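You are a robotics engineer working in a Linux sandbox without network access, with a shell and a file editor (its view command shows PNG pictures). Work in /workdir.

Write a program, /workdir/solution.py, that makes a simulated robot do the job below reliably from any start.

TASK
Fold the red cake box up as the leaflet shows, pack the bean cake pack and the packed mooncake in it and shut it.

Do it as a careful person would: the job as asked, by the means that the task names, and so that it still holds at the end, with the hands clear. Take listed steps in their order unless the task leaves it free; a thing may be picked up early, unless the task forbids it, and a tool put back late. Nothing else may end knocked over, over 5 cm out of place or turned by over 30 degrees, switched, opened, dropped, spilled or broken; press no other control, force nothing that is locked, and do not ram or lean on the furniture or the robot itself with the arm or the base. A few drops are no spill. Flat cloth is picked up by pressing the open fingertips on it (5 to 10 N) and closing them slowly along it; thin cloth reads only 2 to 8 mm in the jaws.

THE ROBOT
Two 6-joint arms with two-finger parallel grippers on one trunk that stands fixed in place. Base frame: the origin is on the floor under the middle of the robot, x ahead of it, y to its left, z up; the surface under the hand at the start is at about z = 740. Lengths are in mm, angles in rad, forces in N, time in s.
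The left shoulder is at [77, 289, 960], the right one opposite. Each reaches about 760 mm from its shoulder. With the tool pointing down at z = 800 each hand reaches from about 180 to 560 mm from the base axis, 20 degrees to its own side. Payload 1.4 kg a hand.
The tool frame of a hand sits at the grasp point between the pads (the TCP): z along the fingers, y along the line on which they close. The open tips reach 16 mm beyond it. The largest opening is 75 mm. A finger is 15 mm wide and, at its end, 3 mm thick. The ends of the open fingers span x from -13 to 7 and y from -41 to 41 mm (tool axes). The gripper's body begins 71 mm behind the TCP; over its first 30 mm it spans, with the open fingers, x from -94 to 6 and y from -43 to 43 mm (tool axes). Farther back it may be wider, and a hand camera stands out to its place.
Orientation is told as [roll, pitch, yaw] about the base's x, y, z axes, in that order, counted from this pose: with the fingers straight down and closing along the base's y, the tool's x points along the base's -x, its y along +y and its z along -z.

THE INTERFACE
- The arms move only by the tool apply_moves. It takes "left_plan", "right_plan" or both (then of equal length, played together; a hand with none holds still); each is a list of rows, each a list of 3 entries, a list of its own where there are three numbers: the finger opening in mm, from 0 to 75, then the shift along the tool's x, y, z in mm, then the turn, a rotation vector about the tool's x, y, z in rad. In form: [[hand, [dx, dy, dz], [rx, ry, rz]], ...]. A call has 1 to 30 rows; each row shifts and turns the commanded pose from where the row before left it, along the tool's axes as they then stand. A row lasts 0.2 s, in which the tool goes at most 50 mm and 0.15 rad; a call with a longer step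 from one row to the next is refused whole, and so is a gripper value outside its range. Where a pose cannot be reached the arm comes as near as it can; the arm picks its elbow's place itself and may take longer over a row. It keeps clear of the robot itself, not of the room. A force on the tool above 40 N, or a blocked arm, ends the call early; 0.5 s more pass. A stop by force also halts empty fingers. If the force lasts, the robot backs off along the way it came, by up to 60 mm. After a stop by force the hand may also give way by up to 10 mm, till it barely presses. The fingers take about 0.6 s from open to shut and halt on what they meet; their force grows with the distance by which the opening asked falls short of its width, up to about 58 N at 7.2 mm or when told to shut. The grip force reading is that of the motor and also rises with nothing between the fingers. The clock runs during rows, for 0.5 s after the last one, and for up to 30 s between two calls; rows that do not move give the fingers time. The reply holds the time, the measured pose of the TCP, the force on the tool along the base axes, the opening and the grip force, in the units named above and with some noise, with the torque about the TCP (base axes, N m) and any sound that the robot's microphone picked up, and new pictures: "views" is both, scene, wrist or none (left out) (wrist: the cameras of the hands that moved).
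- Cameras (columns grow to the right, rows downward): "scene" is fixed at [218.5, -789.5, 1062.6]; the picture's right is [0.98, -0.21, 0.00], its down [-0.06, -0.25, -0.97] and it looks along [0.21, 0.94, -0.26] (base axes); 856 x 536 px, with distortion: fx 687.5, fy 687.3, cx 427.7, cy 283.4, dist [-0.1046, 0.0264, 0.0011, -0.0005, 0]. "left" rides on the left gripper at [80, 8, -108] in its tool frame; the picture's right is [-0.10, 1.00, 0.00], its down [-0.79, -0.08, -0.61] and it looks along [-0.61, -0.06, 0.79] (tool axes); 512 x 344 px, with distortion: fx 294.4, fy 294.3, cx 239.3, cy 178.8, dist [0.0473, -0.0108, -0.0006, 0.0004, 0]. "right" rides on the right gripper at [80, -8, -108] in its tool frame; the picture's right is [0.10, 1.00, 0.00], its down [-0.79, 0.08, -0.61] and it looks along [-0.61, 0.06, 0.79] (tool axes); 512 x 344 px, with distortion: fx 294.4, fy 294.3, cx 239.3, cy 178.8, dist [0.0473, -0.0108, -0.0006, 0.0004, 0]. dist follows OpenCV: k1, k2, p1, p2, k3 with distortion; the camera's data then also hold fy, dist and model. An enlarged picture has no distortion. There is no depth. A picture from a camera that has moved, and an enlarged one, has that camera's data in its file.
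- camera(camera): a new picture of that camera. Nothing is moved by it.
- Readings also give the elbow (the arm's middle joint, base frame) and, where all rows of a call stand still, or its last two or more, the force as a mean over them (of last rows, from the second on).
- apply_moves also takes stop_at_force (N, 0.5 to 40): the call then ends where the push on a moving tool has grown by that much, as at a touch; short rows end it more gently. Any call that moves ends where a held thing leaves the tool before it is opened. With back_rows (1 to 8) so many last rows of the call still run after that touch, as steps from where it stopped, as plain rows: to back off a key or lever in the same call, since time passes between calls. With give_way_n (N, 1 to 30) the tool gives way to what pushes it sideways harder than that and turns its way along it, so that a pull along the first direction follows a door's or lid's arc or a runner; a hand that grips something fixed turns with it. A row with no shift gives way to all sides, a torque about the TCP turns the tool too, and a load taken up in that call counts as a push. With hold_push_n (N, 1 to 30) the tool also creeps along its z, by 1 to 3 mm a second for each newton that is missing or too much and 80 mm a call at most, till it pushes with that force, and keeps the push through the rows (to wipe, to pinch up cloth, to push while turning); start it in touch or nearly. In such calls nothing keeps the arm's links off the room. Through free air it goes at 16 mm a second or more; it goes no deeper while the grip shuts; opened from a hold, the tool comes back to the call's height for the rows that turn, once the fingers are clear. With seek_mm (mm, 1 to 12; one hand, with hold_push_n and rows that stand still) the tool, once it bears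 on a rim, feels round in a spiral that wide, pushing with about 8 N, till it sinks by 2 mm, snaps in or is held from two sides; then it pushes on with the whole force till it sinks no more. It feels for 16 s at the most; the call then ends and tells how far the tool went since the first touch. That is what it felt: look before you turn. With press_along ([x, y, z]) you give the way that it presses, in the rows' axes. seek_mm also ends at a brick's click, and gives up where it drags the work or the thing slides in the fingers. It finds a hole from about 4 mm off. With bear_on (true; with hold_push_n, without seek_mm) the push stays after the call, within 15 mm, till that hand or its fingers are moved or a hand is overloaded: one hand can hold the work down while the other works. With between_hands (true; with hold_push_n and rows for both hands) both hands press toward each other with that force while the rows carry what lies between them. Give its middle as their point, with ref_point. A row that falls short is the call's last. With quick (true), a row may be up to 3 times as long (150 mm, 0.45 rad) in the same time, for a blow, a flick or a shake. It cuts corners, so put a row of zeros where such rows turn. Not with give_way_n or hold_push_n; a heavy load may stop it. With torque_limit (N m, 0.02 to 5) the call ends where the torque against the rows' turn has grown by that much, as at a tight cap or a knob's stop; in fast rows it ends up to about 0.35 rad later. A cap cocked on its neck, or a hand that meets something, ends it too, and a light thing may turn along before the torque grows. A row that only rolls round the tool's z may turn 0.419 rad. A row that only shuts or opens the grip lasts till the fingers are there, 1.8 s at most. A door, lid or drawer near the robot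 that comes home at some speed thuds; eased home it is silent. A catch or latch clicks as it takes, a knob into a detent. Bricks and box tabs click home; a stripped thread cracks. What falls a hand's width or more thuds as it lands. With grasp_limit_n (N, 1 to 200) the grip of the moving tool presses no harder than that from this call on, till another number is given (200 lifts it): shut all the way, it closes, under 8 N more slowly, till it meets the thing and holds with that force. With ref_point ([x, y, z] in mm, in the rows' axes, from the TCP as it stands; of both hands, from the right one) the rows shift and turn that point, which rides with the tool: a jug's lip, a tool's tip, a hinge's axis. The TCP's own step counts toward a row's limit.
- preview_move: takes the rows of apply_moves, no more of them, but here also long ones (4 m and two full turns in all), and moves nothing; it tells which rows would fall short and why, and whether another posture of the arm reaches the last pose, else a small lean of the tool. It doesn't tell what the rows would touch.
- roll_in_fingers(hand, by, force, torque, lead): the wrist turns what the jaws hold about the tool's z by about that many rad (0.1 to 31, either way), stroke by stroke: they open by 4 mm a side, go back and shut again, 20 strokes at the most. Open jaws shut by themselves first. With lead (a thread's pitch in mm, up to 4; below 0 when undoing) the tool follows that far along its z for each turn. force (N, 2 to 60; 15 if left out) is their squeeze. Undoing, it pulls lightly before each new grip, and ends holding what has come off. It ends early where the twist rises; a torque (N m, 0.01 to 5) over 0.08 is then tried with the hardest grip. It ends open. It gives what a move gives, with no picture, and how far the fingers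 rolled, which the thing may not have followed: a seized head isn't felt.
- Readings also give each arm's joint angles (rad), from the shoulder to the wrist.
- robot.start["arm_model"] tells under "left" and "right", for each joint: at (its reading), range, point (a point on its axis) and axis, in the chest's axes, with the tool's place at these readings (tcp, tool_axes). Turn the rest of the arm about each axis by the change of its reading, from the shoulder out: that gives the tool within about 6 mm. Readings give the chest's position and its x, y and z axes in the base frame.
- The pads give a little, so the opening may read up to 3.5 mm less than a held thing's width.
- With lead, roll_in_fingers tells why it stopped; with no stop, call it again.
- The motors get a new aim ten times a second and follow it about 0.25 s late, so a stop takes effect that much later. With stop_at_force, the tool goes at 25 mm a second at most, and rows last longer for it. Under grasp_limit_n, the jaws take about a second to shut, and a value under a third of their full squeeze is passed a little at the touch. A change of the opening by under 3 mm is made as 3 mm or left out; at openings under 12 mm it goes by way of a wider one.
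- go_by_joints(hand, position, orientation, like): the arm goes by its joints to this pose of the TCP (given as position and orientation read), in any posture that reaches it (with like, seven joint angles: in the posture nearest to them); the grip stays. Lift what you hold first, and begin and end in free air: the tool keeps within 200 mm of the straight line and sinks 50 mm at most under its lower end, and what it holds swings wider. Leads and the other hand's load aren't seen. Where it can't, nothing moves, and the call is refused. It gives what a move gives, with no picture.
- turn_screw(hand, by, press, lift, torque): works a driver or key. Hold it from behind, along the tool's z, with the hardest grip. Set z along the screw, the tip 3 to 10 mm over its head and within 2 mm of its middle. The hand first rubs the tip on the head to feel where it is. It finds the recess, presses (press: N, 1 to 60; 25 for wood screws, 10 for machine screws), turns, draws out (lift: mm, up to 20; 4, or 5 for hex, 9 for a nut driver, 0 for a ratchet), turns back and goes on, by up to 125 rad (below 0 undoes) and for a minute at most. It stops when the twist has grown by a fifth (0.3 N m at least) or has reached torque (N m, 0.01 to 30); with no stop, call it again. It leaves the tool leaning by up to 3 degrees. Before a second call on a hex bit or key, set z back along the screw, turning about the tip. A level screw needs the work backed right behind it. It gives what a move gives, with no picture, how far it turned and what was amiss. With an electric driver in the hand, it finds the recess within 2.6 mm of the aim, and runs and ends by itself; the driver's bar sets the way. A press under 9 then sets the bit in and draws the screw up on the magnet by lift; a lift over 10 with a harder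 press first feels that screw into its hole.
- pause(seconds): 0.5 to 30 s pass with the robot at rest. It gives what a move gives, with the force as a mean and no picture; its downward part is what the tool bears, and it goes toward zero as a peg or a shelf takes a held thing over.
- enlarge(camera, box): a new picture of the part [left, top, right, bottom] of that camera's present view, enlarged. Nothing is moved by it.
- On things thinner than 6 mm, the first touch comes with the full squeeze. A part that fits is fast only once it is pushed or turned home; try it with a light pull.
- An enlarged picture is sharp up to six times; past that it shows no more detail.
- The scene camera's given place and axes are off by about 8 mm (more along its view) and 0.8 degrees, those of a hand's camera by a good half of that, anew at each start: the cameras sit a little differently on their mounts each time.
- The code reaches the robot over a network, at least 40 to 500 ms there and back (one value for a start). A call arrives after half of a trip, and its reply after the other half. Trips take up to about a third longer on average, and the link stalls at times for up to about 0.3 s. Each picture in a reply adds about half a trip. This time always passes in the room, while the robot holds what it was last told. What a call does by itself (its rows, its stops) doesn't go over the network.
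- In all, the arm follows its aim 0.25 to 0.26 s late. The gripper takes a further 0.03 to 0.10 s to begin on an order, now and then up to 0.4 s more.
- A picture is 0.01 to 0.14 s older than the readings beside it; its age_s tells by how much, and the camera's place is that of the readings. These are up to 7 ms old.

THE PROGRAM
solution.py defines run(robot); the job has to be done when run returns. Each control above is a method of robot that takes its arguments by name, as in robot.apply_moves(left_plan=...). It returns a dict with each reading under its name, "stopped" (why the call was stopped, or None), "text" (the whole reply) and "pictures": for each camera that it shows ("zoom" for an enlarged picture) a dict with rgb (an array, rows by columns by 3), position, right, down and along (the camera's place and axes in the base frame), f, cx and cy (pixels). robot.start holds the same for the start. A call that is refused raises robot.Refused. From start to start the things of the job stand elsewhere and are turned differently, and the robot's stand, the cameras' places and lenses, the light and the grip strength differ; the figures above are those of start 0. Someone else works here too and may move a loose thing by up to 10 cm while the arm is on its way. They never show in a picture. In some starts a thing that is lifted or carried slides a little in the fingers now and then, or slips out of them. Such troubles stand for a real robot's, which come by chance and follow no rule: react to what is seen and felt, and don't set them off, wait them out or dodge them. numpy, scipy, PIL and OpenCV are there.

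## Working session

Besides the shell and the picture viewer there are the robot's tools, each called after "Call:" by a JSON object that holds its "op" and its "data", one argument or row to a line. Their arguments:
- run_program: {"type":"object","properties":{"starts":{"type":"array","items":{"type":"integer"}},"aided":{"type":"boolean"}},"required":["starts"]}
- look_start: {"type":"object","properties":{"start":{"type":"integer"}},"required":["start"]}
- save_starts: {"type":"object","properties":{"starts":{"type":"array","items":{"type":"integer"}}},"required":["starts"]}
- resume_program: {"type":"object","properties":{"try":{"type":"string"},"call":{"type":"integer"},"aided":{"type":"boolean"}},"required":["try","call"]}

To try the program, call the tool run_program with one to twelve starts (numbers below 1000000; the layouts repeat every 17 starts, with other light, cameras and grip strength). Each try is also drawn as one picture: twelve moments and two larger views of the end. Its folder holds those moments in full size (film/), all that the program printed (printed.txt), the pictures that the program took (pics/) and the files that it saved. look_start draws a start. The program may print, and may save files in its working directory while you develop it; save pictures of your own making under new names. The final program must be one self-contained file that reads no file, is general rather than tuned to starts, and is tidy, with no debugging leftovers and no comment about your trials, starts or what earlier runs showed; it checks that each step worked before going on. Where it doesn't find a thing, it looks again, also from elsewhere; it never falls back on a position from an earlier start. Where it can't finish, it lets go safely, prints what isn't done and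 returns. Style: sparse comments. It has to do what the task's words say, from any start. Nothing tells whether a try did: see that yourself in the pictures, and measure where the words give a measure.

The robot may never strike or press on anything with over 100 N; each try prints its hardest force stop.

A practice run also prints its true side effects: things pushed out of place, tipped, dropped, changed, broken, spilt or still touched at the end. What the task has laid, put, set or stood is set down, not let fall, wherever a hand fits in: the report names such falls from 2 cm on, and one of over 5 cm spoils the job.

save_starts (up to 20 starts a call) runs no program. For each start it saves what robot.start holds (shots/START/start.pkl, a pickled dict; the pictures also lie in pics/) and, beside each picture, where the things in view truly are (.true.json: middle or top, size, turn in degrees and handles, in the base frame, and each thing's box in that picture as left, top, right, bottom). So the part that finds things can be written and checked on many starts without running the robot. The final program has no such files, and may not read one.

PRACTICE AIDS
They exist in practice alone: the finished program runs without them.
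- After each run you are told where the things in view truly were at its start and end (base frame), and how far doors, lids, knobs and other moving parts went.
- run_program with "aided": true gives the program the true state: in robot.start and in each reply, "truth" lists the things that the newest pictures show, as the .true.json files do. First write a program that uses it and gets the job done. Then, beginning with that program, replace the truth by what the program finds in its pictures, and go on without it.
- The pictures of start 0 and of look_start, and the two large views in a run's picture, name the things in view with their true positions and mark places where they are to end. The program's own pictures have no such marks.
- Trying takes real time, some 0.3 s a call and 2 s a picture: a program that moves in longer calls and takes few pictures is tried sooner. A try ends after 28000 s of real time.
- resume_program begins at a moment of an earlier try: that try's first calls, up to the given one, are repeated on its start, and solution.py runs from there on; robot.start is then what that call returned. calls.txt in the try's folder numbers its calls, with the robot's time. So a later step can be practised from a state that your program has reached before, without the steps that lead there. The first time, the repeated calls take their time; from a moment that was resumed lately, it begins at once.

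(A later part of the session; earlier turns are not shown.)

```bash
cd /workdir; cat dev/base2.py; echo ------; cat dev/steps.py
```

```text
import numpy as np, pickle, re
from kin import *
from boxm import *
from PIL import Image
np.set_printoptions(precision=1,suppress=True,linewidth=200)
H=('left','right'); MOCK=False
KP=np.array([80,80,80,10,10,10.])
UP=np.array([5,10,8,7,8,6])*1e-3; DN=np.array([5,16,6,10,7,7])*1e-3
TIP=np.array([-1.,0,16])
class Short(Exception): pass
def lerp(A,B,t): return T(A[:3,:3]@rv(t*logR(A[:3,:3].T@B[:3,:3])),A[:3,3]+t*(B[:3,3]-A[:3,3]))
def pose(x,y,z,yaw=0,pitch=0,roll=0):
    return T(rpy2R(np.radians([roll,pitch,yaw])),[x,y,z])
TT=T(np.eye(3),TIP); TTi=np.linalg.inv(TT)
class Bot:
    show=None
    """poses are those of the fingertip, in the frame s.B"""
    def __init__(s,robot,state=None):
        s.r=robot; s.last=robot.start; s.log=[]; s.n=0; s.ang={}; s.heard=[]; s.skip=set()
        if state:
            s.__dict__.update(pickle.load(open(f'/workdir/dev/st_{state}.pkl','rb')))
            if max(np.abs(np.subtract(s.last[h+'_position'],robot.start[h+'_position'])).max() for h in H)>3: raise Short('replay differs')
            return
        s.K={h:Kin(robot.start,h) for h in H}
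        s.B=np.eye(4); s.off={h:np.zeros(3) for h in H}
        s.cmd={h:s.meas(h) for h in H}; s.op={h:75 for h in H}
        s.qd={h:s.q(h) for h in H}; s.lead={h:np.zeros(6) for h in H}; s.F={h:np.zeros(3) for h in H}
    def save(s,name):
        if MOCK: return
        s.last={k:v for k,v in s.last.items() if k!='pictures'}
        pickle.dump({k:v for k,v in s.__dict__.items() if k not in('r','log')},open(f'/workdir/dev/st_{name}.pkl','wb')); print('saved',name,'call',s.n)
    def meas(s,h): return T(rpy2R(s.last[h+'_orientation']),s.last[h+'_position'])
    def tobox(s,h,M):
        M=np.linalg.inv(s.B)@M@TT; M[:3,3]+=s.off[h]; return M
    def tip(s,h): return s.tobox(h,s.meas(h))
    def want(s,h): return s.tobox(h,s.K[h].fk(s.qd[h]))
    def q(s,h): return s.K[h].ik(s.meas(h),np.array(s.last[h+'_joint angles'])[IDX])[0]
    def felt(s,h):
        q=s.q(h);qc=s.K[h].ik(s.cmd[h],q)[0];J=s.K[h].fk(q,True)[1][:3]/1000
        w=1/(KP*(UP+DN)/2)
        return s.B[:3,:3].T@np.linalg.lstsq(J.T*w[:,None],w*KP*(qc-q),rcond=None)[0]
    def aim(s,h):
        """the commanded pose, as the motors' torque shows it"""
        q=s.q(h);J=s.K[h].fk(q,True)[1];w=np.r_[np.array(s.last[h+'_force'])/1000,s.last[h+'_wrist_torque']]
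        return s.K[h].fk(q-J.T@w/KP)
    def run(s,paths,views=None,**kw):
        ends={}
        for h,P in paths.items():
            K=s.K[h];q=s.qd[h];E=[]
            for M,F,op,An in P:
                M=M.copy();M[:3,3]-=s.off[h]
                Fw=s.B[:3,:3]@F;N,J,_=K.fk(q,True);sp=J.T@np.r_[Fw,np.cross(N[:3,:3]@TIP,Fw)]/1000/KP
                lo=K.rng[:,0]+.05-np.minimum(sp,0);hi=K.rng[:,1]-.05-np.maximum(sp,0);lo[2]+=.45
                qn,e,dev=soft_ik(K,s.B@M,q,lo,hi)
                if e>2 or dev>30: raise Short(f'{h} ik {e:.1f} {dev:.0f} {np.round(qn*100)} at {M[:3,3]}')
                if MOCK: MOCK(K,qn,op,s.B,An,h,dev)
                s.lead[h]=np.clip(s.lead[h]+3*(qn-q),-DN,UP);q=qn
                N,J,_=K.fk(q,True)
                tau=J.T@np.r_[Fw/1000,np.cross(N[:3,:3]@TIP,Fw)/1000]
                E.append((K.fk(q+s.lead[h]+tau/KP),float(op)))
            s.qd[h]=q;s.F[h]=np.array(F,float);s.op[h]=op;ends[h]=E
        while ends[h]:
            plans={}
            for g,E in ends.items():
                A=s.cmd[g];plans[g]=[]
                for C,op in E[:30]:
                    plans[g].append([op,(A[:3,:3].T@(C[:3,3]-A[:3,3])).tolist(),logR(A[:3,:3].T@C[:3,:3]).tolist()]);A=C
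            k=dict(kw);n=len(plans[h])
            if views and len(ends[h])<=30: k['views']=views
            s.last=s.r.apply_moves(**{g+'_plan':p for g,p in plans.items()},**k); s.n+=1
            s.heard+=[l for l in s.last['text'].split('\n') if 'sound' in l or 'hear' in l or 'click' in l]
            bad=[f'{k}: {v}' for k,v in s.last.items() if 'out of reach' in k]+([s.last['stopped']] if s.last['stopped'] else [])
            if bad and 'held thing left' in bad[0]:
                n=int(re.search(r'row (\d+)',bad[0])[1])-1;print('[let go in row',n+1,']',end=' ')
                for g in H:
                    E=ends.get(g) or [(s.cmd[g],float(s.op[g]))]*len(ends[h]);s.cmd[g]=s.meas(g)
                    ends[g]=[(lerp(s.cmd[g],E[n][0],t),E[n][1]) for t in(.25,.5,.75)]+E[n:] if g!=h else E
                E=ends[h];ends[h]=[(lerp(s.cmd[h],E[n][0],t),E[n][1]) for t in(.25,.5,.75)]+E[n:]
                continue
            for g in ends: s.cmd[g]=ends[g][n-1][0];ends[g]=ends[g][n:]
            s.log.append(({g:s.cmd[g].copy() for g in H},s.last))
            if bad: raise Short(bad)
        if MOCK:
            for h in H:
                M=s.K[h].fk(s.qd[h]);s.last={**s.last,h+'_position':M[:3,3].tolist(),h+'_orientation':R2rpy(M[:3,:3]).tolist()}
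        return s.last
    def go(s,step=25,rstep=0.09,views=None,kw={},smooth=False,**ways):
        """ways: hand -> list of pose | (pose,F) | (pose,F,opening)"""
        W={}
        for h,L in ways.items():
            if not isinstance(L,list): L=[L]
            cur=(s.want(h),s.F[h],s.op[h],dict(s.ang));W[h]=[cur]
            for w in L:
                w=w if isinstance(w,tuple) else (w,)
                cur=(w[0] if w[0] is not None else cur[0],np.array(w[1],float) if len(w)>1 and w[1] is not None else np.zeros(3),w[2] if len(w)>2 and w[2] is not None else cur[2],{**cur[3],**w[3]} if len(w)>3 else cur[3]);W[h].append(cur)
        m=max(len(w) for w in W.values());paths={h:[] for h in W}
        for h in W: W[h]+=[W[h][-1]]*(m-len(W[h]))
        for i in range(1,m):
            n=1
            for h in W:
                a,b=W[h][i-1],W[h][i]
                n=max(n,int(np.ceil(np.linalg.norm(a[0][:3,3]-b[0][:3,3])/step)),int(np.ceil(np.linalg.norm(logR(a[0][:3,:3].T@b[0][:3,:3]))/rstep)),int(np.ceil(np.linalg.norm(a[1]-b[1])/2)))
            for h in W:
                a,b=W[h][i-1],W[h][i]
                paths[h]+=[(lerp(a[0],b[0],t),a[1]+t*(b[1]-a[1]),a[2]+t*(b[2]-a[2]) if smooth else b[2],{k:a[3].get(k,0)+t*(v-a[3].get(k,0)) for k,v in b[3].items()}) for t in np.arange(1,n+1)/n]
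        for h in W: s.ang.update({k:v for k,v in W[h][-1][3].items() if v!=W[h][0][3].get(k)})
        return s.run(paths,views,**kw)
    def truth(s,name):
        for t in s.last.get('truth',[]):
            if t['name']==name: return t
    def frame(s):
        t=s.truth('red cake box'); s.B=T(rv([0,0,np.radians(t['yaw']+90)]),t['centre'][:2]+[740])
    def tell(s,tag,*hands):
        A={TRUTH[t['name'][13:]]:t['now'] for t in s.last.get('truth',[]) if 'now' in t};A={k:v for k,v in A.items() if s.show is None or k in s.show or s.ang.update({k:v})}
        if not MOCK: s.ang.update(A)
        t=s.truth('red cake box')
        print(s.n,tag,*[f'{h[0]}{s.tip(h)[:3,3].round()} F{s.felt(h)}' for h in hands],t and (*[round(x) for x in t['centre'][:2]],round(t['yaw']+90),t['tilt']),' '.join(f'{k}:{round(v)}' for k,v in sorted(A.items()) if abs(v)>=2),*s.heard); s.heard=[]
    def snap(s,name,box=None,cam='scene'):
        r=s.r.enlarge(camera=cam,box=box) if box else s.r.camera(camera=cam); s.n+=1
        s.last={**s.last,**r}
        Image.fromarray(r['pictures']['zoom' if box else cam]['rgb']).save(f's_{s.n:03d}_{name}.png')
------
from base2 import *
import base2
UPV=np.array([0,0,1.])
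HAND={1:'left',-1:'right'}
def cs(a): return np.cos(np.radians(a)),np.sin(np.radians(a))
def mp(s,u,v,z,yaw=0,pitch=0,roll=0): return pose(u,s*v,z,s*yaw,pitch,s*roll)
def mv(s,u,v,z): return np.array([u,s*v,z],float)
def sh(M,u=0,v=0,z=0): return T(np.eye(3),[u,v,z])@M
def work(b,h,L,N=12,k=.5,**kw):
    """h moves along L while the other hand holds the box down and pushes back"""
    g='left' if h=='right' else 'right';L=[w if isinstance(w,tuple) else (w,None) for w in L]
    b.go(**{h:L,g:[(None,-N*UPV-(0 if w[1] is None else k*np.array(w[1])*[1,1,0])) for w in L]},**kw)
def look(b,tag='',mock=None):
    b.last={**b.last,**b.r.camera(camera='scene')};b.n+=1
    if base2.MOCK:
        if mock is not None: b.B=T(rv([0,0,np.radians(mock[2])]),[*mock[:2],740])
    else: b.frame()
    b.tell(tag)
def hp(s,u,v,z,lean=30,yaw=-90): return mp(s,u,v,z,yaw,-lean)
def press(b,h,M,N=12,views='scene',**o):
    b.go(**{h:[sh(M,z=5),(None,-N*UPV)]},step=12,views=views,**o)
def drag(b,x,y,yaw,v=125,N=8,u=0):
    G=np.linalg.inv(b.B)@T(rv([0,0,np.radians(yaw)]),[x,y,740]);P={s:hp(s,u,v,3,25,-75) for s in HAND}
    b.go(**{HAND[s]:[(sh(P[s],z=70),None,0),sh(P[s],z=20)] for s in HAND})
    W={}
    for s in HAND:
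        d=(G@P[s])[:3,3]-P[s][:3,3];f=d/np.linalg.norm(d)*N*.55-N*UPV
        W[HAND[s]]=[P[s],(None,-N*UPV),(None,f)]+[(lerp(np.eye(4),G,t)@P[s],f) for t in(.33,.67,1)]+[(None,-N*UPV),None,sh(G@P[s],z=60)]
    b.go(**W,step=12);look(b,'dragged',(x,y,yaw))
def edge_lift(b,h,p,out,L,yaw,name,amax=50,fp=6,ft=2,lean=8,pitch=0,op=75,N=12):
    out=np.array([*out,0.]);P=np.array([*p,0.]);s=np.sign(out@[-np.sin(np.radians(yaw)),np.cos(np.radians(yaw)),0])
    O=T(np.eye(3),[0,-op/2*s,0]);Oi=np.linalg.inv(O);R=rod(np.cross(out,UPV),np.radians(-lean))@pose(0,0,0,yaw,pitch)[:3,:3]
    def at(r,z): return T(R,P+r*out+z*UPV)@O
    def now(): q=(b.tip(h)@Oi)[:3,3]-P;return np.array([q@out,q[2]])
    b.go(**{h:[(at(10,50),None,op),at(9,12)]})
    b.go(**{h:[at(8,3),(at(8,0),-3*UPV)]},step=6);z0=now()[1];print(name,'down',now(),end=' ')
    work(b,h,[(at(-3,z0),-3*UPV-3*out),(None,-3*UPV-7*out)],N,step=4);r0,z1=now();print('edge',now(),end=' ')
    def arc(a,d=0):
        c,sn=cs(a);return at(r0-L+(L+d)*c,z1+(L+d)*sn),-fp*(c*out+sn*UPV)+min(a/19,1)*ft*(c*UPV-sn*out),None,{name:a}
    work(b,h,[arc(a) for a in np.linspace(0,amax,int(amax/6)+2)],N,step=8);b.tell('lifted',h)
    work(b,h,[arc(amax,5)[0],arc(amax,18)[0],(at(r0+12,z1+(L+18)*cs(amax)[1]),None,None,{name:amax*.4})],N,step=10)
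def wing_lift(b):
    M=hp(-1,175,45,0,30,-55)
    b.go(left=(pose(198,110,70,0,-8),None,75),right=(sh(M,z=50),None,0));press(b,'right',M)
    edge_lift(b,'left',(198,133),(0,1),56,0,'lwing',pitch=-8,amax=55)
    b.go(right=[sh(M,z=8),sh(M,z=50)],left=(pose(198,170,70,10,-5,-30),None,0))
def lid_arc(a,r=135,v=55,F=1.2):
    c,s=cs(a);return pose(61.5+r*c,v,r*s,np.interp(a,[30,70],[18,0]),0,np.interp(a,[40,80,130,170],[-58,-45,-45,-30])),np.array([-s,0,c])*F,None,{'back':a+4}
def raise_lid(b,top=60):
    M=hp(-1,0,35,0,32)
    W=lambda v,z,r=-58:pose(198,v,z,18,0,r)
    b.go(right=[sh(M,z=50)],left=[W(160,40),W(150,15)]);press(b,'right',M,left=[W(140,6),W(135,5)]);b.tell('ready','left')
    b.ang['lwing']=50
    work(b,'left',[(W(100,5),[0,-1,0]),(W(80,8),[0,-2,0]),(W(55,14),[0,-3,0])],k=1.3,step=8);b.tell('under','left')
    b.go(left=[lid_arc(a) for a in range(10,top+1,10)],step=12);b.tell('up','left')
    b.go(left=[lid_arc(a,F=0)[:3]+({'back':max(a+4,.47*top)},) for a in np.arange(top-15,14,-15)]+[lid_arc(15,v=160)[0]]);b.ang['lwing']=25;b.tell('rest')
    b.go(right=[sh(M,z=8),sh(M,z=60)])
def slide(b,x,y,N=8):
    M=hp(-1,0,0,3,32);d=1.35*(np.linalg.inv(b.B)@[x,y,740,1])[:3];f=d/np.linalg.norm(d)*N*.55-N*UPV;E=sh(M,*d)
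    b.go(right=[sh(M,z=60),sh(M,z=20)],left=pose(110,200,110,10,0,-40))
    b.go(right=[M,(M,-N*UPV),(M,f),(E,f),(E,-N*UPV),E,sh(E,z=50)],step=12);look(b,'slid',(x,y,0))
def front_crease(b,top=60):
    M=hp(-1,-105,35,0,32);a0=b.ang['back']
    def arc(t,a,F=0,r=90,v=58):
        c,s=cs(t);c2,s2=cs(t+a)
        return pose(-61.5+123*c+r*c2,v,123*s+r*s2,np.interp(t+a,[45,90],[28,0]),0,np.interp(t+a,[50,90],[-60,-45])),np.array([-s2,0,c2])*F,None,{'back':180}
    b.go(right=[sh(M,z=50)],left=[arc(0,a0-16,v=170)[0]]);press(b,'right',M,left=[arc(0,a0-16,v=100)[0],arc(0,a0-16)[0]])
    b.go(left=[arc(0,a0-4)[:3]]+[arc(t,a0+min(t,22)-4,1)[:3] for t in range(10,top+1,10)],step=15,views='scene');b.tell('tilted','left')
    b.go(left=[arc(t,a0-4)[:3] for t in np.arange(top-10,15,-10)],step=20);b.tell('back','left')
    b.go(right=[sh(M,z=5),sh(M,z=15),sh(M,z=30),sh(M,z=70)],left=[arc(12,a0-4)[0],arc(5,a0-6)[0],arc(0,a0-16)[0],arc(0,a0-16,v=170)[0]],step=15);b.ang['front']=27
def front_wall(b,v=45,top=152):
    M=hp(-1,18,55,0,33);a0=b.ang['front']
    def arc(a,F=2.5):
        c,s=cs(a);k=np.interp(a,[70,100],[20,0]);r=np.interp(a,[70,100],[68,52]);F*=a>a0+5
        return pose(-61.5-r*c-5*s,v,max(r*s-k,6)+1.5-4*min(c,0),-90,-25),np.array([s,0,c])*F,0,{'front':max(a,a0)}
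    P=arc(a0)[0]
    b.go(left=[pose(0,190,120,-45,-15,-15),sh(P,-15,0,70)],right=sh(M,z=70));press(b,'right',M,14,left=[sh(P,-15),sh(P,-10)])
    work(b,'left',[arc(a) for a in np.arange(a0,91,10)],N=14,step=8);b.tell(90,'left')
    work(b,'left',[arc(a,3.5) for a in np.arange(100,141,10)],step=8);b.tell(140,'left')
    for F in (6,9,12,14,16,18):
        a=b.ang['front'] if not base2.MOCK else 132+F*1.4
        if a>top-2: break
        work(b,'left',[arc(min(a+6,top+2),F)],N=10,step=4,k=0);b.tell(F,'left')
    work(b,'left',[arc(a,0)[:3]+({'front':max(a,90)},) for a in(140,125,110,95,80)]+[pose(-95,v,100,-90,-25)],step=12);b.tell('rest','left')
    b.go(right=[sh(M,z=6),sh(M,z=100)])
def back_wall(b,top=152):
    M=pose(-15,-125,0,0,0,38);a0=b.ang['back']
    def arc(a,F=1.1,v=60,r=162,G=0):
        c,s=cs(a);t=np.interp(r,[50,162],[1,0])
        return pose(61.5+r*c+4*t*s,v-10*t,r*s+t*(1.5-4*c),np.interp(a,[20,75],[35,0])-25*t,0,np.interp(a,[50,90],[-58,-45])+12*t),np.array([-s,0,c])*F-np.array([c,0,s])*G,None,{'back':min(max(a+4-4*t,a0),140+30*t)}
    b.go(right=[hp(-1,0,150,110),sh(M,z=90)],left=[pose(0,190,130,-45,-15,-15),pose(100,200,130,20,0,-40)])
    b.go(right=sh(M,z=30),left=arc(a0-12,0,170));press(b,'right',M,9);b.go(left=[arc(a0-12,0,v) for v in(100,60)])
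    work(b,'left',[arc(a) for a in np.arange(a0,81,10)],N=9,step=15);b.tell(80,'left')
    work(b,'left',[arc(a) for a in np.arange(90,131,10)],N=9,step=15);b.tell(130,'left')
    work(b,'left',[arc(132,200/r,r=r,G=120/r) for r in(140,120,100)],N=9,step=10);b.tell('r100','left')
    work(b,'left',[arc(135,200/r,r=r,G=120/r) for r in(80,65,50)],N=9,step=8);b.tell('r55','left')
    for F in (6,9,12,14,16,18):
        a=b.ang['back'] if not base2.MOCK else 132+F*1.4
        if a>top-2: break
        work(b,'left',[arc(min(a+6,top+2),F,r=50)],N=9,step=4,k=0);b.tell(F,'left')
    b.snap('back');a=b.ang['back']
    b.go(left=[arc(x,0,r=r)[:3]+({'back':max(88,x)},) for x,r in zip(np.linspace(a,80,8),np.linspace(50,150,8))]+[arc(70,0,170)[0]],step=20);b.tell('rest','left')
def ear(b,s,f,emax=160):
    """s: +1 left, -1 right; f: +1 back, -1 front"""
    h=HAND[s];n=h[0]+('be' if f>0 else 'fe');w='back' if f>0 else 'front';a=b.ang.get(w,88)-3;e0=b.ang.get(n,-25)
    def arc(e,d=5,F=0,r=45,dz=0,E=None):
        p=pt({w:a,n:e},n,f*(61.5+18),s*(85+r),-d);nn=frames({w:a,n:e})[n][:3,2]
        o=tab(e,[20,50,120,150],[(30,0,-58),(45,15,-45),(45,15,-45),(60,15,-45)] if f>0 else [(-115,-30,30),(-115,-30,30),(-105,-45,5),(-105,-45,0)])
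        return mp(s,p[0],s*p[1],p[2]+dz,*o),nn*F,0,{n:max(e,e0) if E is None else E}
    b.go(**{h:[arc(e0,10,r=100,dz=70),arc(e0,18,r=90),arc(e0,18)]},views='scene')
    b.go(**{h:[arc(e,F=1.2) for e in np.linspace(e0,90,9)]},step=10);b.tell(n+' 90',h)
    b.go(**{h:[arc(e,F=1.5) for e in range(105,emax,15)]+[arc(emax,F=2.5)]},step=10);b.tell(n,h)
    b.go(**{h:[arc(e,E=max(e,85)) for e in range(130,69,-15)]+[arc(70,25,E=85)[0],arc(70,50,dz=60)[0]]},step=15);b.tell('rest',h)
def side_pt(s,o,be,r,d=3,u=-22):
    n=HAND[s][0];A={n+'out':o,n+'top':be/2,n+'in':be/2}
    return pt(A,n+'in',u,s*(163.1+r),-d),frames(A)[n+'in'][:3,2],A
def side_lift(b,s):
    h=HAND[s];n=h[0]
    edge_lift(b,h,(-35,s*227.5),(0,s),68,0,n+'in',amax=65,ft=2.8,pitch=-6,N=8)
def side_roll(b,s,u=-22,pi=-18,R=19):
    h=HAND[s];n=h[0];g=HAND[-s]
    def at(o,t,i,r,roll,op=0,F=0,G=0,d=3):
        A={n+'out':o,n+'top':t,n+'in':i};f=frames(A)[n+'in'];p=pt(A,n+'in',u,s*(163.1+r),-(d if op==0 else 2))
        return T(rv([np.radians(-s*roll),0,0])@pose(0,0,0,0,pi)[:3,:3],p)@T(np.eye(3),[0,s*(op/2+min(op,1.5)),0]),f[:3,2]*F+f[:3,1]*s*G,op,A
    def W(L,tag,**k): work(b,h,L,N=8,k=.8,**k);b.tell(tag,h)
    b.go(**{h:[(mp(s,u,260,60,0,0,-30),None,0),mp(s,u,245,15,0,0,-50)]},views='scene')
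    W([(mp(s,u,205,7,0,0,-50),None),at(0,12,30,28,52,F=1),at(15,15,38,25,50,F=2),at(30,16,36,22,47,10,F=2),at(45,14,33,R,42,35,F=2),at(60,13,33,R,38,52,F=2)],'60',step=10,smooth=True)
    W([at(75,14,33,R,35,52,F=2),at(90,17,38,R,32,52,F=3,G=1),at(90,42,48,R,28,52,F=8,G=1.5)],'flat',step=6)
    W([at(90,70,50,R,22,52,F=8,G=5)],'t70',step=4,smooth=True)
    W([at(90,100,50,R+1,14,48,F=7,G=7)],'t100',step=4,smooth=True)
    W([at(90,95,55,36,4,46,F=3,G=4),at(90,88,60,50,-8,46,F=3,G=1)],'deep',step=5,smooth=True)
    W([at(90,80,75,50,-8,34,F=3,G=-2),at(90,75,90,50,-8,26,F=2,G=-3),at(90,72,105,50,-7,15,F=1,G=-3)],'shut',step=3,smooth=True);print(b.last[h+'_opening'],b.last[h+'_finger_force'])
    b.go(**{h:[(mp(s,u,85,24,0,pi),None,0)]+[(None,None,0)]*3},views='both');b.tell('pinch',h);print(b.last[h+'_opening'],b.last[h+'_finger_force'])
def tab(x,X,Y): return [np.interp(x,X,y) for y in np.array(Y,float).T]
def hold(b,s,v=46,N=8):
    h=HAND[s];M=hp(s,-61.5,v,38,35)
    b.go(**{h:[(sh(M,0,s*30,70),None,50),sh(M,0,s*18,34),M]},step=15)
    b.go(**{h:[(None,None,0)]*4});b.go(**{h:[(sh(M,z=-1),-N*UPV)]},views='scene');b.ang['front']=90;b.tell('held',h);print(b.last[h+'_opening'],b.last[h+'_finger_force'])
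def nudge(b,s):
    h=HAND[s]
    def at(a,v=112,r=135): c,sn=cs(a);return mp(s,61.5+r*c+6,v,r*sn,20,0,-50)
    b.go(**{h:[mp(s,40,190,110,20,0,-45),at(62,175),at(62)]});b.go(**{h:[(at(80),None,None,{'back':84}),(at(97),[-.5,0,0],None,{'back':100})]},step=8);b.tell('nudge',h)
    b.go(**{h:[(at(72),None,None,{'back':88}),at(72,175)]},step=12)
def side_seat(b,s,u=-22,pi=-18):
    h=HAND[s];P=b.tip(h)[:3,3];print('pinch at',P)
    b.go(**{h:[(None,None,0)]*3},kw=dict(grasp_limit_n=9));M=b.want(h)
    b.go(**{h:[(M,-10*UPV),(sh(M,z=-14),-18*UPV)]},step=4,views='wrist');b.tell('drag',h)
    b.go(**{h:[(sh(M,z=-10),None)]});b.go(**{h:[(None,None,24)]*3},kw=dict(grasp_limit_n=200))
    M=pose(u+12,P[1]-s*3,76,0,pi)
    b.go(**{h:[sh(M,-8,s*2,-20),sh(M,0,0,14),(None,None,0),(None,None,0),(None,None,0)]})
    b.go(**{h:[M,(M,-4*UPV)]},step=5,views='wrist');b.tell('on top',h)
    if b.tip(h)[2,3]>70: b.go(**{h:[(M,-23*UPV)]},views='wrist');b.tell('seated',h)
    b.go(**{h:[M,sh(M,0,s*10,40)]})
def release(b,s):
    h=HAND[s];M=b.want(h);b.go(**{h:[(None,None,30)]*3+[sh(M,0,s*12,42),sh(M,0,s*80,90)]})
def flatten(b):
    def at(w,l,d=5): return pose(*pt({'back':88,'lid':l,'lwing':w},'lwing',198,122,d),20,0,-50)
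    b.go(left=[pose(0,190,150,20,0,-45),sh(at(22,-4),-20,50),at(22,-4,15)],views='scene')
    b.go(left=[(at(22,-4),[.5,0,0]),(at(0,-14),[2,0,0],None,{'lwing':0,'lid':-14}),(at(-25,-20),[2,-.5,0],None,{'lwing':-25,'lid':-20})],step=8,views='scene');b.tell('flat','left')
    b.go(left=[(at(0,-8),None,None,{'lwing':0,'lid':-8}),at(10,-4,20),sh(at(10,-4,20),0,50)],step=15,views='scene');b.tell('rest')
def carry(b,s,x,y,yaw):
    h=HAND[s];G=np.linalg.inv(b.B)@T(rv([0,0,np.radians(yaw)]),[x,y,740]);M=b.want(h);Z=sh(M,z=1)
    b.go(**{h:[Z]+[lerp(np.eye(4),G,t)@Z for t in(.33,.67,1)]},step=15);look(b,'carried',(x,y,yaw))
def item(b,name):
    t=b.truth(name)
    if t is None: return None
    M=np.linalg.inv(b.B)@T(rv([0,0,np.radians(t['yaw'])]),t['centre']);return [round(float(x),1) for x in(M[0,3],M[1,3],np.degrees(np.arctan2(M[1,0],M[0,0])))]
def pack(b,name,at,w,sym,v,shove,lean=25):
    h='right'
    for back,z in((70,130),(50,70)):
        x,y,a=at;a=(a+sym/2-10)%sym-sym/2+10;d=np.array(cs(a))
        b.go(right=[(sh(pose(x,y,z,a,-5),*(-back*d)),None,75)],views='both');at=item(b,name) or at
    for i in range(3):
        x,y,a=at;a=(a+sym/2-10)%sym-sym/2+10
        P=sh(pose(x,y,0,a,-lean),*(5*np.array(cs(a))))
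        b.go(right=[sh(P,z=60),sh(P,z=35)],views='both');at=item(b,name) or at;print('hover',at)
        if np.hypot(at[0]-x,at[1]-y)>5: continue
        b.go(right=[sh(P,z=12),(P,-2*UPV)],step=10,views='both');z0=b.tip(h)[2,3];at=item(b,name) or at;print('low',at)
        if np.hypot(at[0]-x,at[1]-y)<10: break
        b.go(right=sh(P,z=60))
    b.go(right=[sh(P,z=z0+5)]*2)
    for i in range(4):
        o=b.last['right_opening'];b.go(right=[(None,None,0)]*3,kw=dict(grasp_limit_n=6));print(b.last['right_opening'],b.last['right_finger_force'],end=' | ')
        if o-b.last['right_opening']<.5: break
    print(z0,b.tip(h)[:3,3])
    Q=pose(9,v,z0+8,0,-lean)
    b.go(right=[sh(P,z=100),sh(Q,-25,z=100)],views='both');print(b.last['right_opening'],item(b,name))
    b.go(right=[sh(Q,-12,z=60),sh(Q,z=15),Q,(sh(Q,z=-3),-1.5*UPV)],step=10,views='both');b.tell('down',h);print(item(b,name));z1=b.tip(h)[2,3]
    Q=pose(9,v,z1+2,0,-lean);b.go(right=[Q]+[(None,None,w+9)]*4)
    if shove: Q=pose(9,v+shove,z1+13,0,-lean,17);b.go(right=[Q],step=5,rstep=.05)
    b.go(right=[Q@T(np.eye(3),[0,0,-40]),sh(Q@T(np.eye(3),[0,0,-40]),-15,z=70)],views='both',kw=dict(grasp_limit_n=200));print(item(b,name));look(b,'packed')
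def wing(b,s,wmax=165,a=56):
    h=HAND[s];n=h[0]+'wing';w0=b.ang.get(n,0);l0=b.ang.get('lid',-8)
    def arc(w,d=0,F=0,r=36,dz=0,E=None):
        l=l0+np.interp(w,[0,12,45,80,160],[0,15,13,2,-12])*(F>0);A={'back':89,'lid':l,n:w}
        p=pt(A,n,129.6+a,s*(77+r),-d-np.interp(w,[0,45,100],[16,8,4]));c,sn=cs(np.interp(w,[0,10,25,60,90,180],[10,45,65,75,90,180]))
        return mp(s,p[0],s*p[1],p[2]+dz,*tab(w,*WO)),mv(s,-c,-sn,0)*F,0,{n:max(w,w0) if E is None else E,'lid':l}
    b.go(**{h:[arc(0,0,r=110,dz=30),arc(0,12,r=90),arc(0,12)]},views='scene')
    for L in ((0,6,12,20),(30,45),(60,75,90),range(105,wmax+1,15)):
        work(b,h,[arc(e,F=np.interp(e,[0,15,90,150],[1,2.5,2.5,4])) for e in L],N=8,step=10,views='both');b.tell(f'{L[-1]} {b.want(h)[:3,3]}',h)
    M=b.want(h)
    for d in (6,12,18,24,30):
        if b.ang[n]>166 and not base2.MOCK: break
        work(b,h,[(sh(M,d,-s*3,-d/3),mv(s,5,-1,0),0,{'lid':-20-d,n:170})],N=8,step=10,views='both');b.tell(f'+{d}',h)
    b.go(**{h:[arc(e,E=max(e,85)) for e in range(130,69,-15)]+[arc(70,20,E=85)[0],arc(70,55,dz=20)[0]]},step=15,views='scene');b.tell('rest',h)
WO=([0,60,120,165],[(35,-15,-58),(38,-22,-62),(36,-38,-68),(38,-45,-68)])
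def across(s,p,tilt,v,lean=0):
    """jaws along u; tilt: the wrist leans toward the front; lean: toward its own side"""
    return T(rv([0,np.radians(-tilt),0])@hp(s,0,0,0,lean)[:3,:3],[p[0],s*v,p[1]])
def tuck(b,s,v=36,d=24,lean=30,N=4):
    h=HAND[s];l0=b.ang.get('lid',-3)
    def at(l,t,op,dd=d,F=0,tilt=None,E=None):
        A={'back':89,'lid':l,'tuck':t};p=pt(A,'tuck',249.5+dd,0)
        return across(s,p[[0,2]],l+t if tilt is None else tilt,v,lean),-F*UPV,op,E or A
    b.go(**{h:[(pose(20,s*170,280,-45*s,-10,0),None,70),at(l0,0,70,85,tilt=10),at(l0,0,70,tilt=l0)]},step=20,views='both')
    b.go(**{h:[(None,None,0)]*3},kw=dict(grasp_limit_n=200));b.tell('pinched',h);print(b.last[h+'_opening'])
    b.go(**{h:[at(l0,5,0,F=N),at(-2,30,0,F=N),at(-2,55,0,F=N)]},views='scene');b.tell('55',h)
    b.go(**{h:[at(-2,80,0,F=N),at(-4,TM,0,F=N)]},views='both');b.tell('max',h)
    b.go(**{h:[at(0,70,0,F=N),at(0,50,0,F=N/2),at(0,48,0)]});b.go(**{h:[(None,None,30)]*2+[at(0,48,30,85)]},views='scene');b.tell('rest',h)
TM=96
def shut(b,s,v=20,lean=12):
    h=HAND[s];l0=b.ang.get('lid',0);t0=b.ang.get('tuck',58)
    def at(l,t,tilt,d=42,F=0,op=None,up=0):
        A={'back':89,'lid':l,'tuck':t};p=pt(A,'tuck',249.5+d,0,-1.5)[[0,2]];j=np.array(cs(tilt))
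        q=pt(A,'lid',249.5,0,-1.5)[[0,2]];n=frames(A)['lid'][[0,2],2]
        o=op or min(75,(q-p)@n/(j@n))
        return sh(across(s,p+j*o/2,tilt,v,lean),z=up),-F*UPV,o,A
    b.go(**{h:[at(l0,t0,10,op=75,up=40),at(l0,t0,0,op=75,up=10)]},views='both')
    b.go(**{h:[at(8,75,0,F=2,op=75),at(14,95,0,F=3,op=75),at(20,115,0,F=3,op=60),at(25,122,0,F=3)]},step=8,smooth=True,views='scene');b.tell('ridge',h)
    b.go(**{h:[at(35,122,3,F=3),at(45,122,10,F=3),at(55,122,17,F=3)]},step=8,smooth=True,views='both');b.tell('55',h)
    b.go(**{h:[at(62,120,22,F=3),at(68,114,22,F=3)]},step=8,smooth=True,views='both');b.tell('68',h)
    def on(l,F,tilt=0,r=85):
        A={'back':89,'lid':l,'tuck':95};p=pt(A,'lid',129.6+r,0,-1.5)[[0,2]]
        return across(s,p-np.array(cs(tilt))*38,tilt,v,lean),-F*UPV,75,A
    b.go(**{h:[on(72,2,10),on(80,3),on(88,3)]},step=8,smooth=True,views='both');b.tell('88',h)
    b.go(**{h:[on(90,10)]},views='both');b.tell('pressed',h)
    b.go(**{h:[on(90,0),sh(on(90,0)[0],z=80)]},views='both');b.tell('left',h)
    look(b)
```

```bash
cd /workdir; cat dev/mock.py; echo ------; cat runs/080_start1/solution.py; echo -----; cat dev/dbg.py dev/sheet.py dev/build.sh; cat /tmp/t5.py; echo ----; cat dev/kin.py
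```

```text
"""python3 dev/mock.py START [state]: kinematic dry run of solution.py with a crude body / hand-hand check"""
import sys,os,pickle,json,glob,runpy,traceback; sys.path.insert(0,'/workdir/dev')
from kin import *
import base2
def handpts(op):
    P=[((80,0,-108),25),((45,0,-95),10)]
    for y in (-1,1):
        for x in (0,-44,-88): P+=[((x,y*37,-77),7),((x,y*37,-96),7)]
        P+=[((0,y*(op/2+2),14),3),((0,y*(op/2+6),-25),8),((-40,y*(op/2+6),-25),8)]
    P+=[((-44,0,-130),32),((-44,0,-180),32)]
    return np.array([p for p,r in P],float),np.array([r for p,r in P],float)
def parts(K,q,op):
    M,J,P=K.fk(q,True);A=J[3:].T
    tp=lambda L:np.array(L,float)@M[:3,:3].T+M[:3,3]
    seg=lambda a,b,n=6:a+np.linspace(0,1,n)[:,None]*(b-a)
    w=tp([[-44,0,-166]])[0]
    return dict(cam=(tp([[80,0,-108]]),25),stick=(tp([[55,0,-98],[30,0,-92]]),12),body=(tp([[x,y,z] for x in(0,-44,-88) for y in(-37,0,37) for z in(-77,-96)]),15),
      fing=(tp([[x,y*op/2,z] for x,z in((0,14),(0,-25),(-40,-25)) for y in(-1,1)]),10),j6=(seg(tp([[-44,0,-110]])[0],w,4),36),
      j5=(seg(w,w+A[4]*np.sign(A[4]@(w-P[0]))*60,4),45),j4=(seg(w,P[3],4),42),fore=(seg(P[3],P[2],12),46))
WARN={}
class Mock:
    class Refused(Exception): pass
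    def __init__(s,n,state):
        s.start=pickle.load(open(f'/workdir/shots/{n}/start.pkl','rb'));s.K={h:Kin(s.start,h) for h in base2.H}
        tr={}
        for f in glob.glob(f'/workdir/shots/{n}/pics/*.true.json'):
            j=json.load(open(f))
            for t in (j if isinstance(j,list) else j.get('things',j)): tr[t['name']]=t
        s.start['truth']=list(tr.values());s.L=dict(s.start)
        s.cmd={h:T(rpy2R(s.L[h+'_orientation']),s.L[h+'_position']) for h in base2.H}
        if state:
            d=pickle.load(open(f'/workdir/dev/st_{state}.pkl','rb'));s.L={**s.L,**d['last']};s.cmd=d['cmd'];s.start=s.L
        s.op={h:s.L[h+'_opening'] for h in base2.H};s.n=0;s.t=0;s.q={h:np.array(s.L[h+'_joint angles'])[IDX] for h in base2.H}
    def apply_moves(s,left_plan=None,right_plan=None,**kw):
        s.n+=1;warn={}
        for i in range(len(left_plan or right_plan)):
            s.t+=.2
            for h,p in (('left',left_plan),('right',right_plan)):
                if p:
                    assert np.linalg.norm(p[i][1])<=50 and np.linalg.norm(p[i][2])<=.15,('row too long',h,p[i])
                    s.cmd[h]=s.cmd[h]@T(rv(p[i][2]),p[i][1]);s.op[h]=p[i][0]
            W={}
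            for h in base2.H:
                P,r=handpts(s.op[h]);P=P@s.cmd[h][:3,:3].T+s.cmd[h][:3,3];W[h]=P,r
                d=(np.hypot(np.maximum(P[:,0]-166,0),np.maximum(P[:,2]-835,0))-r).min()
                if d<3: warn[h+' body']=min(d,warn.get(h+' body',9))
            for h in base2.H: s.q[h]=s.K[h].ik(s.cmd[h],s.q[h],6)[0]
            a,b=[parts(s.K[h],s.q[h],s.op[h]) for h in base2.H]
            d,m,n=min((np.linalg.norm(a[m][0][:,None]-b[n][0],axis=2).min()-a[m][1]-b[n][1],m,n) for m in a for n in b)
            if d<int(os.environ.get('D',30)): warn[m+'-'+n]=min(d,warn.get(m+'-'+n,99))
        s.L=dict(s.L,stopped=None,text='');s.t+=.5
        for h in base2.H:
            q,e=s.K[h].ik(s.cmd[h],np.array(s.L[h+'_joint angles'])[IDX]);j=np.zeros(7);j[IDX]=q
            if e>1: warn[h+' cmd reach']=e
            s.L.update({h+'_position':s.cmd[h][:3,3].tolist(),h+'_orientation':R2rpy(s.cmd[h][:3,:3]).tolist(),h+'_joint angles':j.tolist(),h+'_opening':s.op[h]})
        key=where()+(f' #{s.n}' if os.environ.get('N') else '')
        for k,v in warn.items(): WARN[key,k]=min(WARN.get((key,k),999),round(v))
        return s.L
    def pause(s,seconds): return s.L
    def camera(s,camera): return dict(s.L,pictures={camera:{'rgb':np.zeros((9,9,3),np.uint8)}})
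    def enlarge(s,camera,box): return {'pictures':{'zoom':{'rgb':np.zeros((9,9,3),np.uint8)}}}
def where(): return ' '.join(f'{f.name[:6]}:{f.lineno}' for f in traceback.extract_stack() if 'solution' in f.filename or 'steps' in f.filename)
def check(K,q,op,B,A,h,dev=0):
    if dev>3: k=(where()+(f' #{m.n+1}' if os.environ.get('N') else ''),f'{h[0]} lean');WARN[k]=max(WARN.get(k,0),round(dev))
    for (a,n),d in base2.clear(K,q,op,B,A).items():
        if (a,n)!=('fing','front') and d<(-2.5 if a=='tip' else 1 if a=='fing' else 6): k=(where(),f'{h[0]} {a}-{n}');WARN[k]=min(WARN.get(k,99),round(d))
os.makedirs('/tmp/mock',exist_ok=True);os.chdir('/tmp/mock');base2.MOCK=check
m=Mock(int(sys.argv[1]),sys.argv[2] if len(sys.argv)>2 else None)
sys.stdout=open('/tmp/mock/out.txt','w')
try: runpy.run_path('/workdir/solution.py')['run'](m)
except Exception as e: print('FAIL',[f'{os.path.basename(f.filename)}:{f.lineno}' for f in traceback.extract_tb(e.__traceback__)[3:]],repr(e),file=sys.stderr)
G={}
for (w,k),v in WARN.items(): G.setdefault(w,[]).append(f'{k} {v}')
for w,L in G.items(): print('!!',w,'|',', '.join(L),file=sys.stderr)
print('calls',m.n,'time',round(m.t),file=sys.stderr)
------
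import sys; sys.path.insert(0,'/workdir/dev')
from steps import *
import pickle
def run(robot):
    b=Bot(robot);b.frame();D=[]
    def rec(h,tag):
        r=b.last
        if not base2.MOCK: D.append(dict(h=h,tag=tag,pic=r['pictures'][h],q=b.q(h),qc=b.K[h].ik(b.cmd[h],b.q(h))[0],F=b.F[h],r={k:v for k,v in r.items() if k.startswith(h)}))
    def view(s,yaw,pitch,roll,u=50,v=0,d=300):
        M=mp(s,0,0,0,yaw,pitch,roll);R=M[:3,:3];a=R@[-.61,-.06*s,.79];c=np.array([u,s*v,0])-d*a
        M[:3,3]=c-R@[81,8*s,-124];return M
    b.go(left=pose(0,230,220,0,-5,-10),right=pose(0,-300,220,0,-5,10))
    for s in (1,-1):
        h=HAND[s]
        for i,o in enumerate([(0,0,0),(0,15,0),(0,-12,0,120),(0,0,-25),(0,0,-45,50,0,330),(30,0,-40,60,0,330),(35,-15,-50,80,-40,360),(0,0,-25),(0,0,0),(-45,0,0),(-45,15,0),(-90,0,0,0),(-90,-20,0,0,-20),(-90,15,0,0),(-90,0,20,0),(-90,0,35,70),(-90,0,0,0),(-90,0,-20,-20),(-45,0,0),(0,0,20),(30,10,0),(0,0,0),(0,20,0,50,0,400),(0,10,0,50,0,220)]):
            M=view(s,*o);M[0,3]=max(M[0,3],-10 if o[0]>-60 and o[1]<0 else -80)
            if base2.MOCK: print(h,i,M[:3,3],file=sys.stderr,end=' ') if 0 else 0
            try: b.go(**{h:[(M,None,75 if i%2 else 0),M]},views='wrist');rec(h,i)
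            except Short as e: print(h,i,e);b.qd[h]=b.q(h)
        for M in (mp(s,-20,40,0,0,0,0),mp(s,0,100,0,-75,-25,0)):
            b.go(**{h:[(sh(M,z=60),None,0),sh(M,z=25)]},views='wrist');rec(h,'above')
            for F in ([0,0,-3],[0,0,-14],[4,0,-14],[-4,0,-14],[0,4,-14],[0,-4,-14]):
                b.go(**{h:[(M,F),(M,F)]},views='wrist');rec(h,F)
            b.go(**{h:[M,sh(M,z=25)]},views='wrist');rec(h,'above');b.go(**{h:sh(M,z=100)})
        b.go(**{h:mp(s,0,260,220,0,-5,-10)})
    if not base2.MOCK: pickle.dump((robot.start,D),open('cal.pkl','wb'))
-----
from main import *
from PIL import Image
def overlay(bel,shot,x=None,text=''):
    im=shot.rgb.clip(0,255).astype(np.uint8).copy();C=bel.camera(shot,x)[0];p,_,px,n,w=shot.rim(C,bel.panels(x))
    if len(p):
        o,f,h=shot.find(px,n,w,3)
        for a,ff,hh,ww in zip(px,f,h,w): cv2.circle(im,tuple(int(round(t)) for t in a),1,((0,255,255) if ww else (0,255,0)) if ff else (120,120,120) if hh else (255,255,0),-1)
    cv2.putText(im,text,(4,338),0,.45,(255,255,255));return im
def sheet(ims,nc=4,f='/tmp/a.png'):
    ims=list(ims)+[ims[0]*0]*(-len(ims)%nc);Image.fromarray(np.vstack([np.hstack(ims[k:k+nc]) for k in range(0,len(ims),nc)])).save(f)
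import sys,glob,os
from PIL import Image,ImageDraw
run=sorted(glob.glob('/workdir/runs/*'))[-1] if sys.argv[1]=='last' else glob.glob(f'/workdir/runs/{sys.argv[1]}*')[0]
pat=sys.argv[2] if len(sys.argv)>2 else 's_*.png'
nc=int(sys.argv[3]) if len(sys.argv)>3 else 3
fs=sorted(glob.glob(f'{run}/{pat}'))
if len(sys.argv)>4: fs=eval('fs['+sys.argv[4]+']')
if not fs: sys.exit('no pictures')
w=int(sys.argv[5]) if len(sys.argv)>5 else min(700,1500//nc);h=int(w*.63)
W=Image.new('RGB',(w*nc,h*((len(fs)+nc-1)//nc)))
for i,f in enumerate(fs):
    im=Image.open(f).convert('RGB').resize((w,h),Image.LANCZOS);ImageDraw.Draw(im).text((3,3),os.path.basename(f)[:-4],fill=(255,255,0));W.paste(im,((i%nc)*w,(i//nc)*h))
W.save('/tmp/a.png');print(run,len(fs))
cat /workdir/dev/src/*.py > /workdir/dev/main.py
import sys;sys.path.insert(0,'/workdir/dev')
from dbg import *
import pickle,time
np.set_printoptions(precision=1,suppress=True,linewidth=200)
st,D=pickle.load(open('/workdir/runs/080_start1/cal.pkl','rb'))
bel=Belief(st);S={1:[],-1:[]}
for d in D:
    s=1 if d['h']=='left' else -1;S[s].append(Shot({**d['r'],'pictures':{d['h']:d['pic']}},s,bel.arms[s]))
for s in S: bel.see_fingertips([x for x in S[s] if x.opening>70][:6]);print(bel.x[ARM[s][30:33]],bel.x[ARM[s][33:]]/DEG)
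bel.x[BOX[:2]]=330,100;t=time.time()
print(bel.see([S[1][0],S[-1][0]],(200,45)),bel.place,time.time()-t)
for s in S:
    for i in (5,9,12,15,1,20,22)+tuple(range(2,40,3)):
        sh=S[s][i];t0=(bel.tool(s,sh.q,sh.load)[0]@TIP)[:3,3];ok=bel.see([sh]);t1=(bel.tool(s,sh.q,sh.load)[0]@TIP)[:3,3]
        print(i,ok or 'NO',t1-t0,'' if i<25 else round(t1[2]-740,1),end=' | ')
    print('\n',bel.place,bel.x[ARM[s][:6]]/DEG,bel.x[ARM[s][6:12]]*100,bel.x[ARM[s][12:18]]*1e3,bel.x[ARM[s][24:27]],bel.x[ARM[s][27:30]]/DEG,bel.x[ARM[s][30:33]],bel.x[ARM[s][33:]]/DEG)
print(time.time()-t);pickle.dump(bel,open('/tmp/bel1.pkl','wb'))
----
import numpy as np
from scipy.optimize import lsq_linear
from scipy.spatial.transform import Rotation as Rot
R0=np.diag([-1.,1,-1])
IDX=[0,1,3,4,5,6]
def rpy2R(o): return Rot.from_euler('xyz',o).as_matrix()@R0
def R2rpy(R): return Rot.from_matrix(R@R0).as_euler('xyz')
def rv(v): return Rot.from_rotvec(v).as_matrix()
def logR(R): return Rot.from_matrix(R).as_rotvec()
def T(R,p):
    M=np.eye(4);M[:3,:3]=R;M[:3,3]=p;return M
def rod(a,t):
    K=np.array([[0,-a[2],a[1]],[a[2],0,-a[0]],[-a[1],a[0],0]])
    return np.eye(3)+np.sin(t)*K+(1-np.cos(t))*K@K
class Kin:
    def __init__(s,start,h):
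        m=start['arm_model'][h]
        C=np.array(start['chest axes']).T; c=np.array(start['chest position'])
        s.q0=np.array(m['at'])[IDX]; s.rng=np.array(m['range'])[IDX]
        s.pt=np.array(m['point'])[IDX]@C.T+c
        ax=np.array(m['axis'])[IDX]@C.T; s.ax=ax/np.linalg.norm(ax,axis=1)[:,None]
        s.T0=T(Rot.from_matrix(C@np.array(m['tool_axes']).T).as_matrix(),C@m['tcp']+c)
    def fk(s,q,jac=False):
        R=np.eye(3);p=np.zeros(3);A=[];P=[]
        for i in range(6):
            A.append(R@s.ax[i]);P.append(R@s.pt[i]+p)
            r=rod(s.ax[i],q[i]-s.q0[i])
            p=p+R@(s.pt[i]-r@s.pt[i]);R=R@r
        M=T(R,p)@s.T0
        if not jac: return M
        A=np.array(A);P=np.array(P)
        return M,np.vstack([np.cross(A,M[:3,3]-P).T,A.T]),P
    def ik(s,M,q,n=30):
        q=np.array(q,float)
        for _ in range(n):
            N,J,_p=s.fk(q,True)
            e=np.r_[M[:3,3]-N[:3,3],200*logR(M[:3,:3]@N[:3,:3].T)]
            if np.abs(e).max()<1e-3: break
            J[3:]*=200
            d=np.linalg.solve(J.T@J+4*np.eye(6),J.T@e)
            q+=d*min(1,0.4/np.abs(d).max())
        return q,np.linalg.norm(e)
TIP=np.array([-1.,0,16])
def soft_ik(K,M,q,lo,hi):
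    """fingertip to M's place; the orientation gives way where a joint would pass lo or hi"""
    q=np.clip(q,lo,hi)
    for _ in range(40):
        N,J,_p=K.fk(q,True);r=N[:3,:3]@TIP
        J=np.vstack([J[:3]+np.cross(J[3:].T,r).T,30*J[3:]])
        e=np.r_[M[:3,3]-N[:3,3]-r,30*logR(M[:3,:3]@N[:3,:3].T)]
        d=np.linalg.solve(J.T@J+np.eye(6),J.T@e)
        if (q+d<lo).any() or (q+d>hi).any(): d=lsq_linear(np.vstack([J,np.eye(6)]),np.r_[e,np.zeros(6)],(lo-q,hi-q),method='bvls').x
        d*=min(1,.3/max(np.abs(d).max(),1e-9))
        q=q+d
        if np.abs(d).max()<2e-5: break
    return q,np.linalg.norm(e[:3]),np.degrees(np.linalg.norm(e[3:])/30)
```

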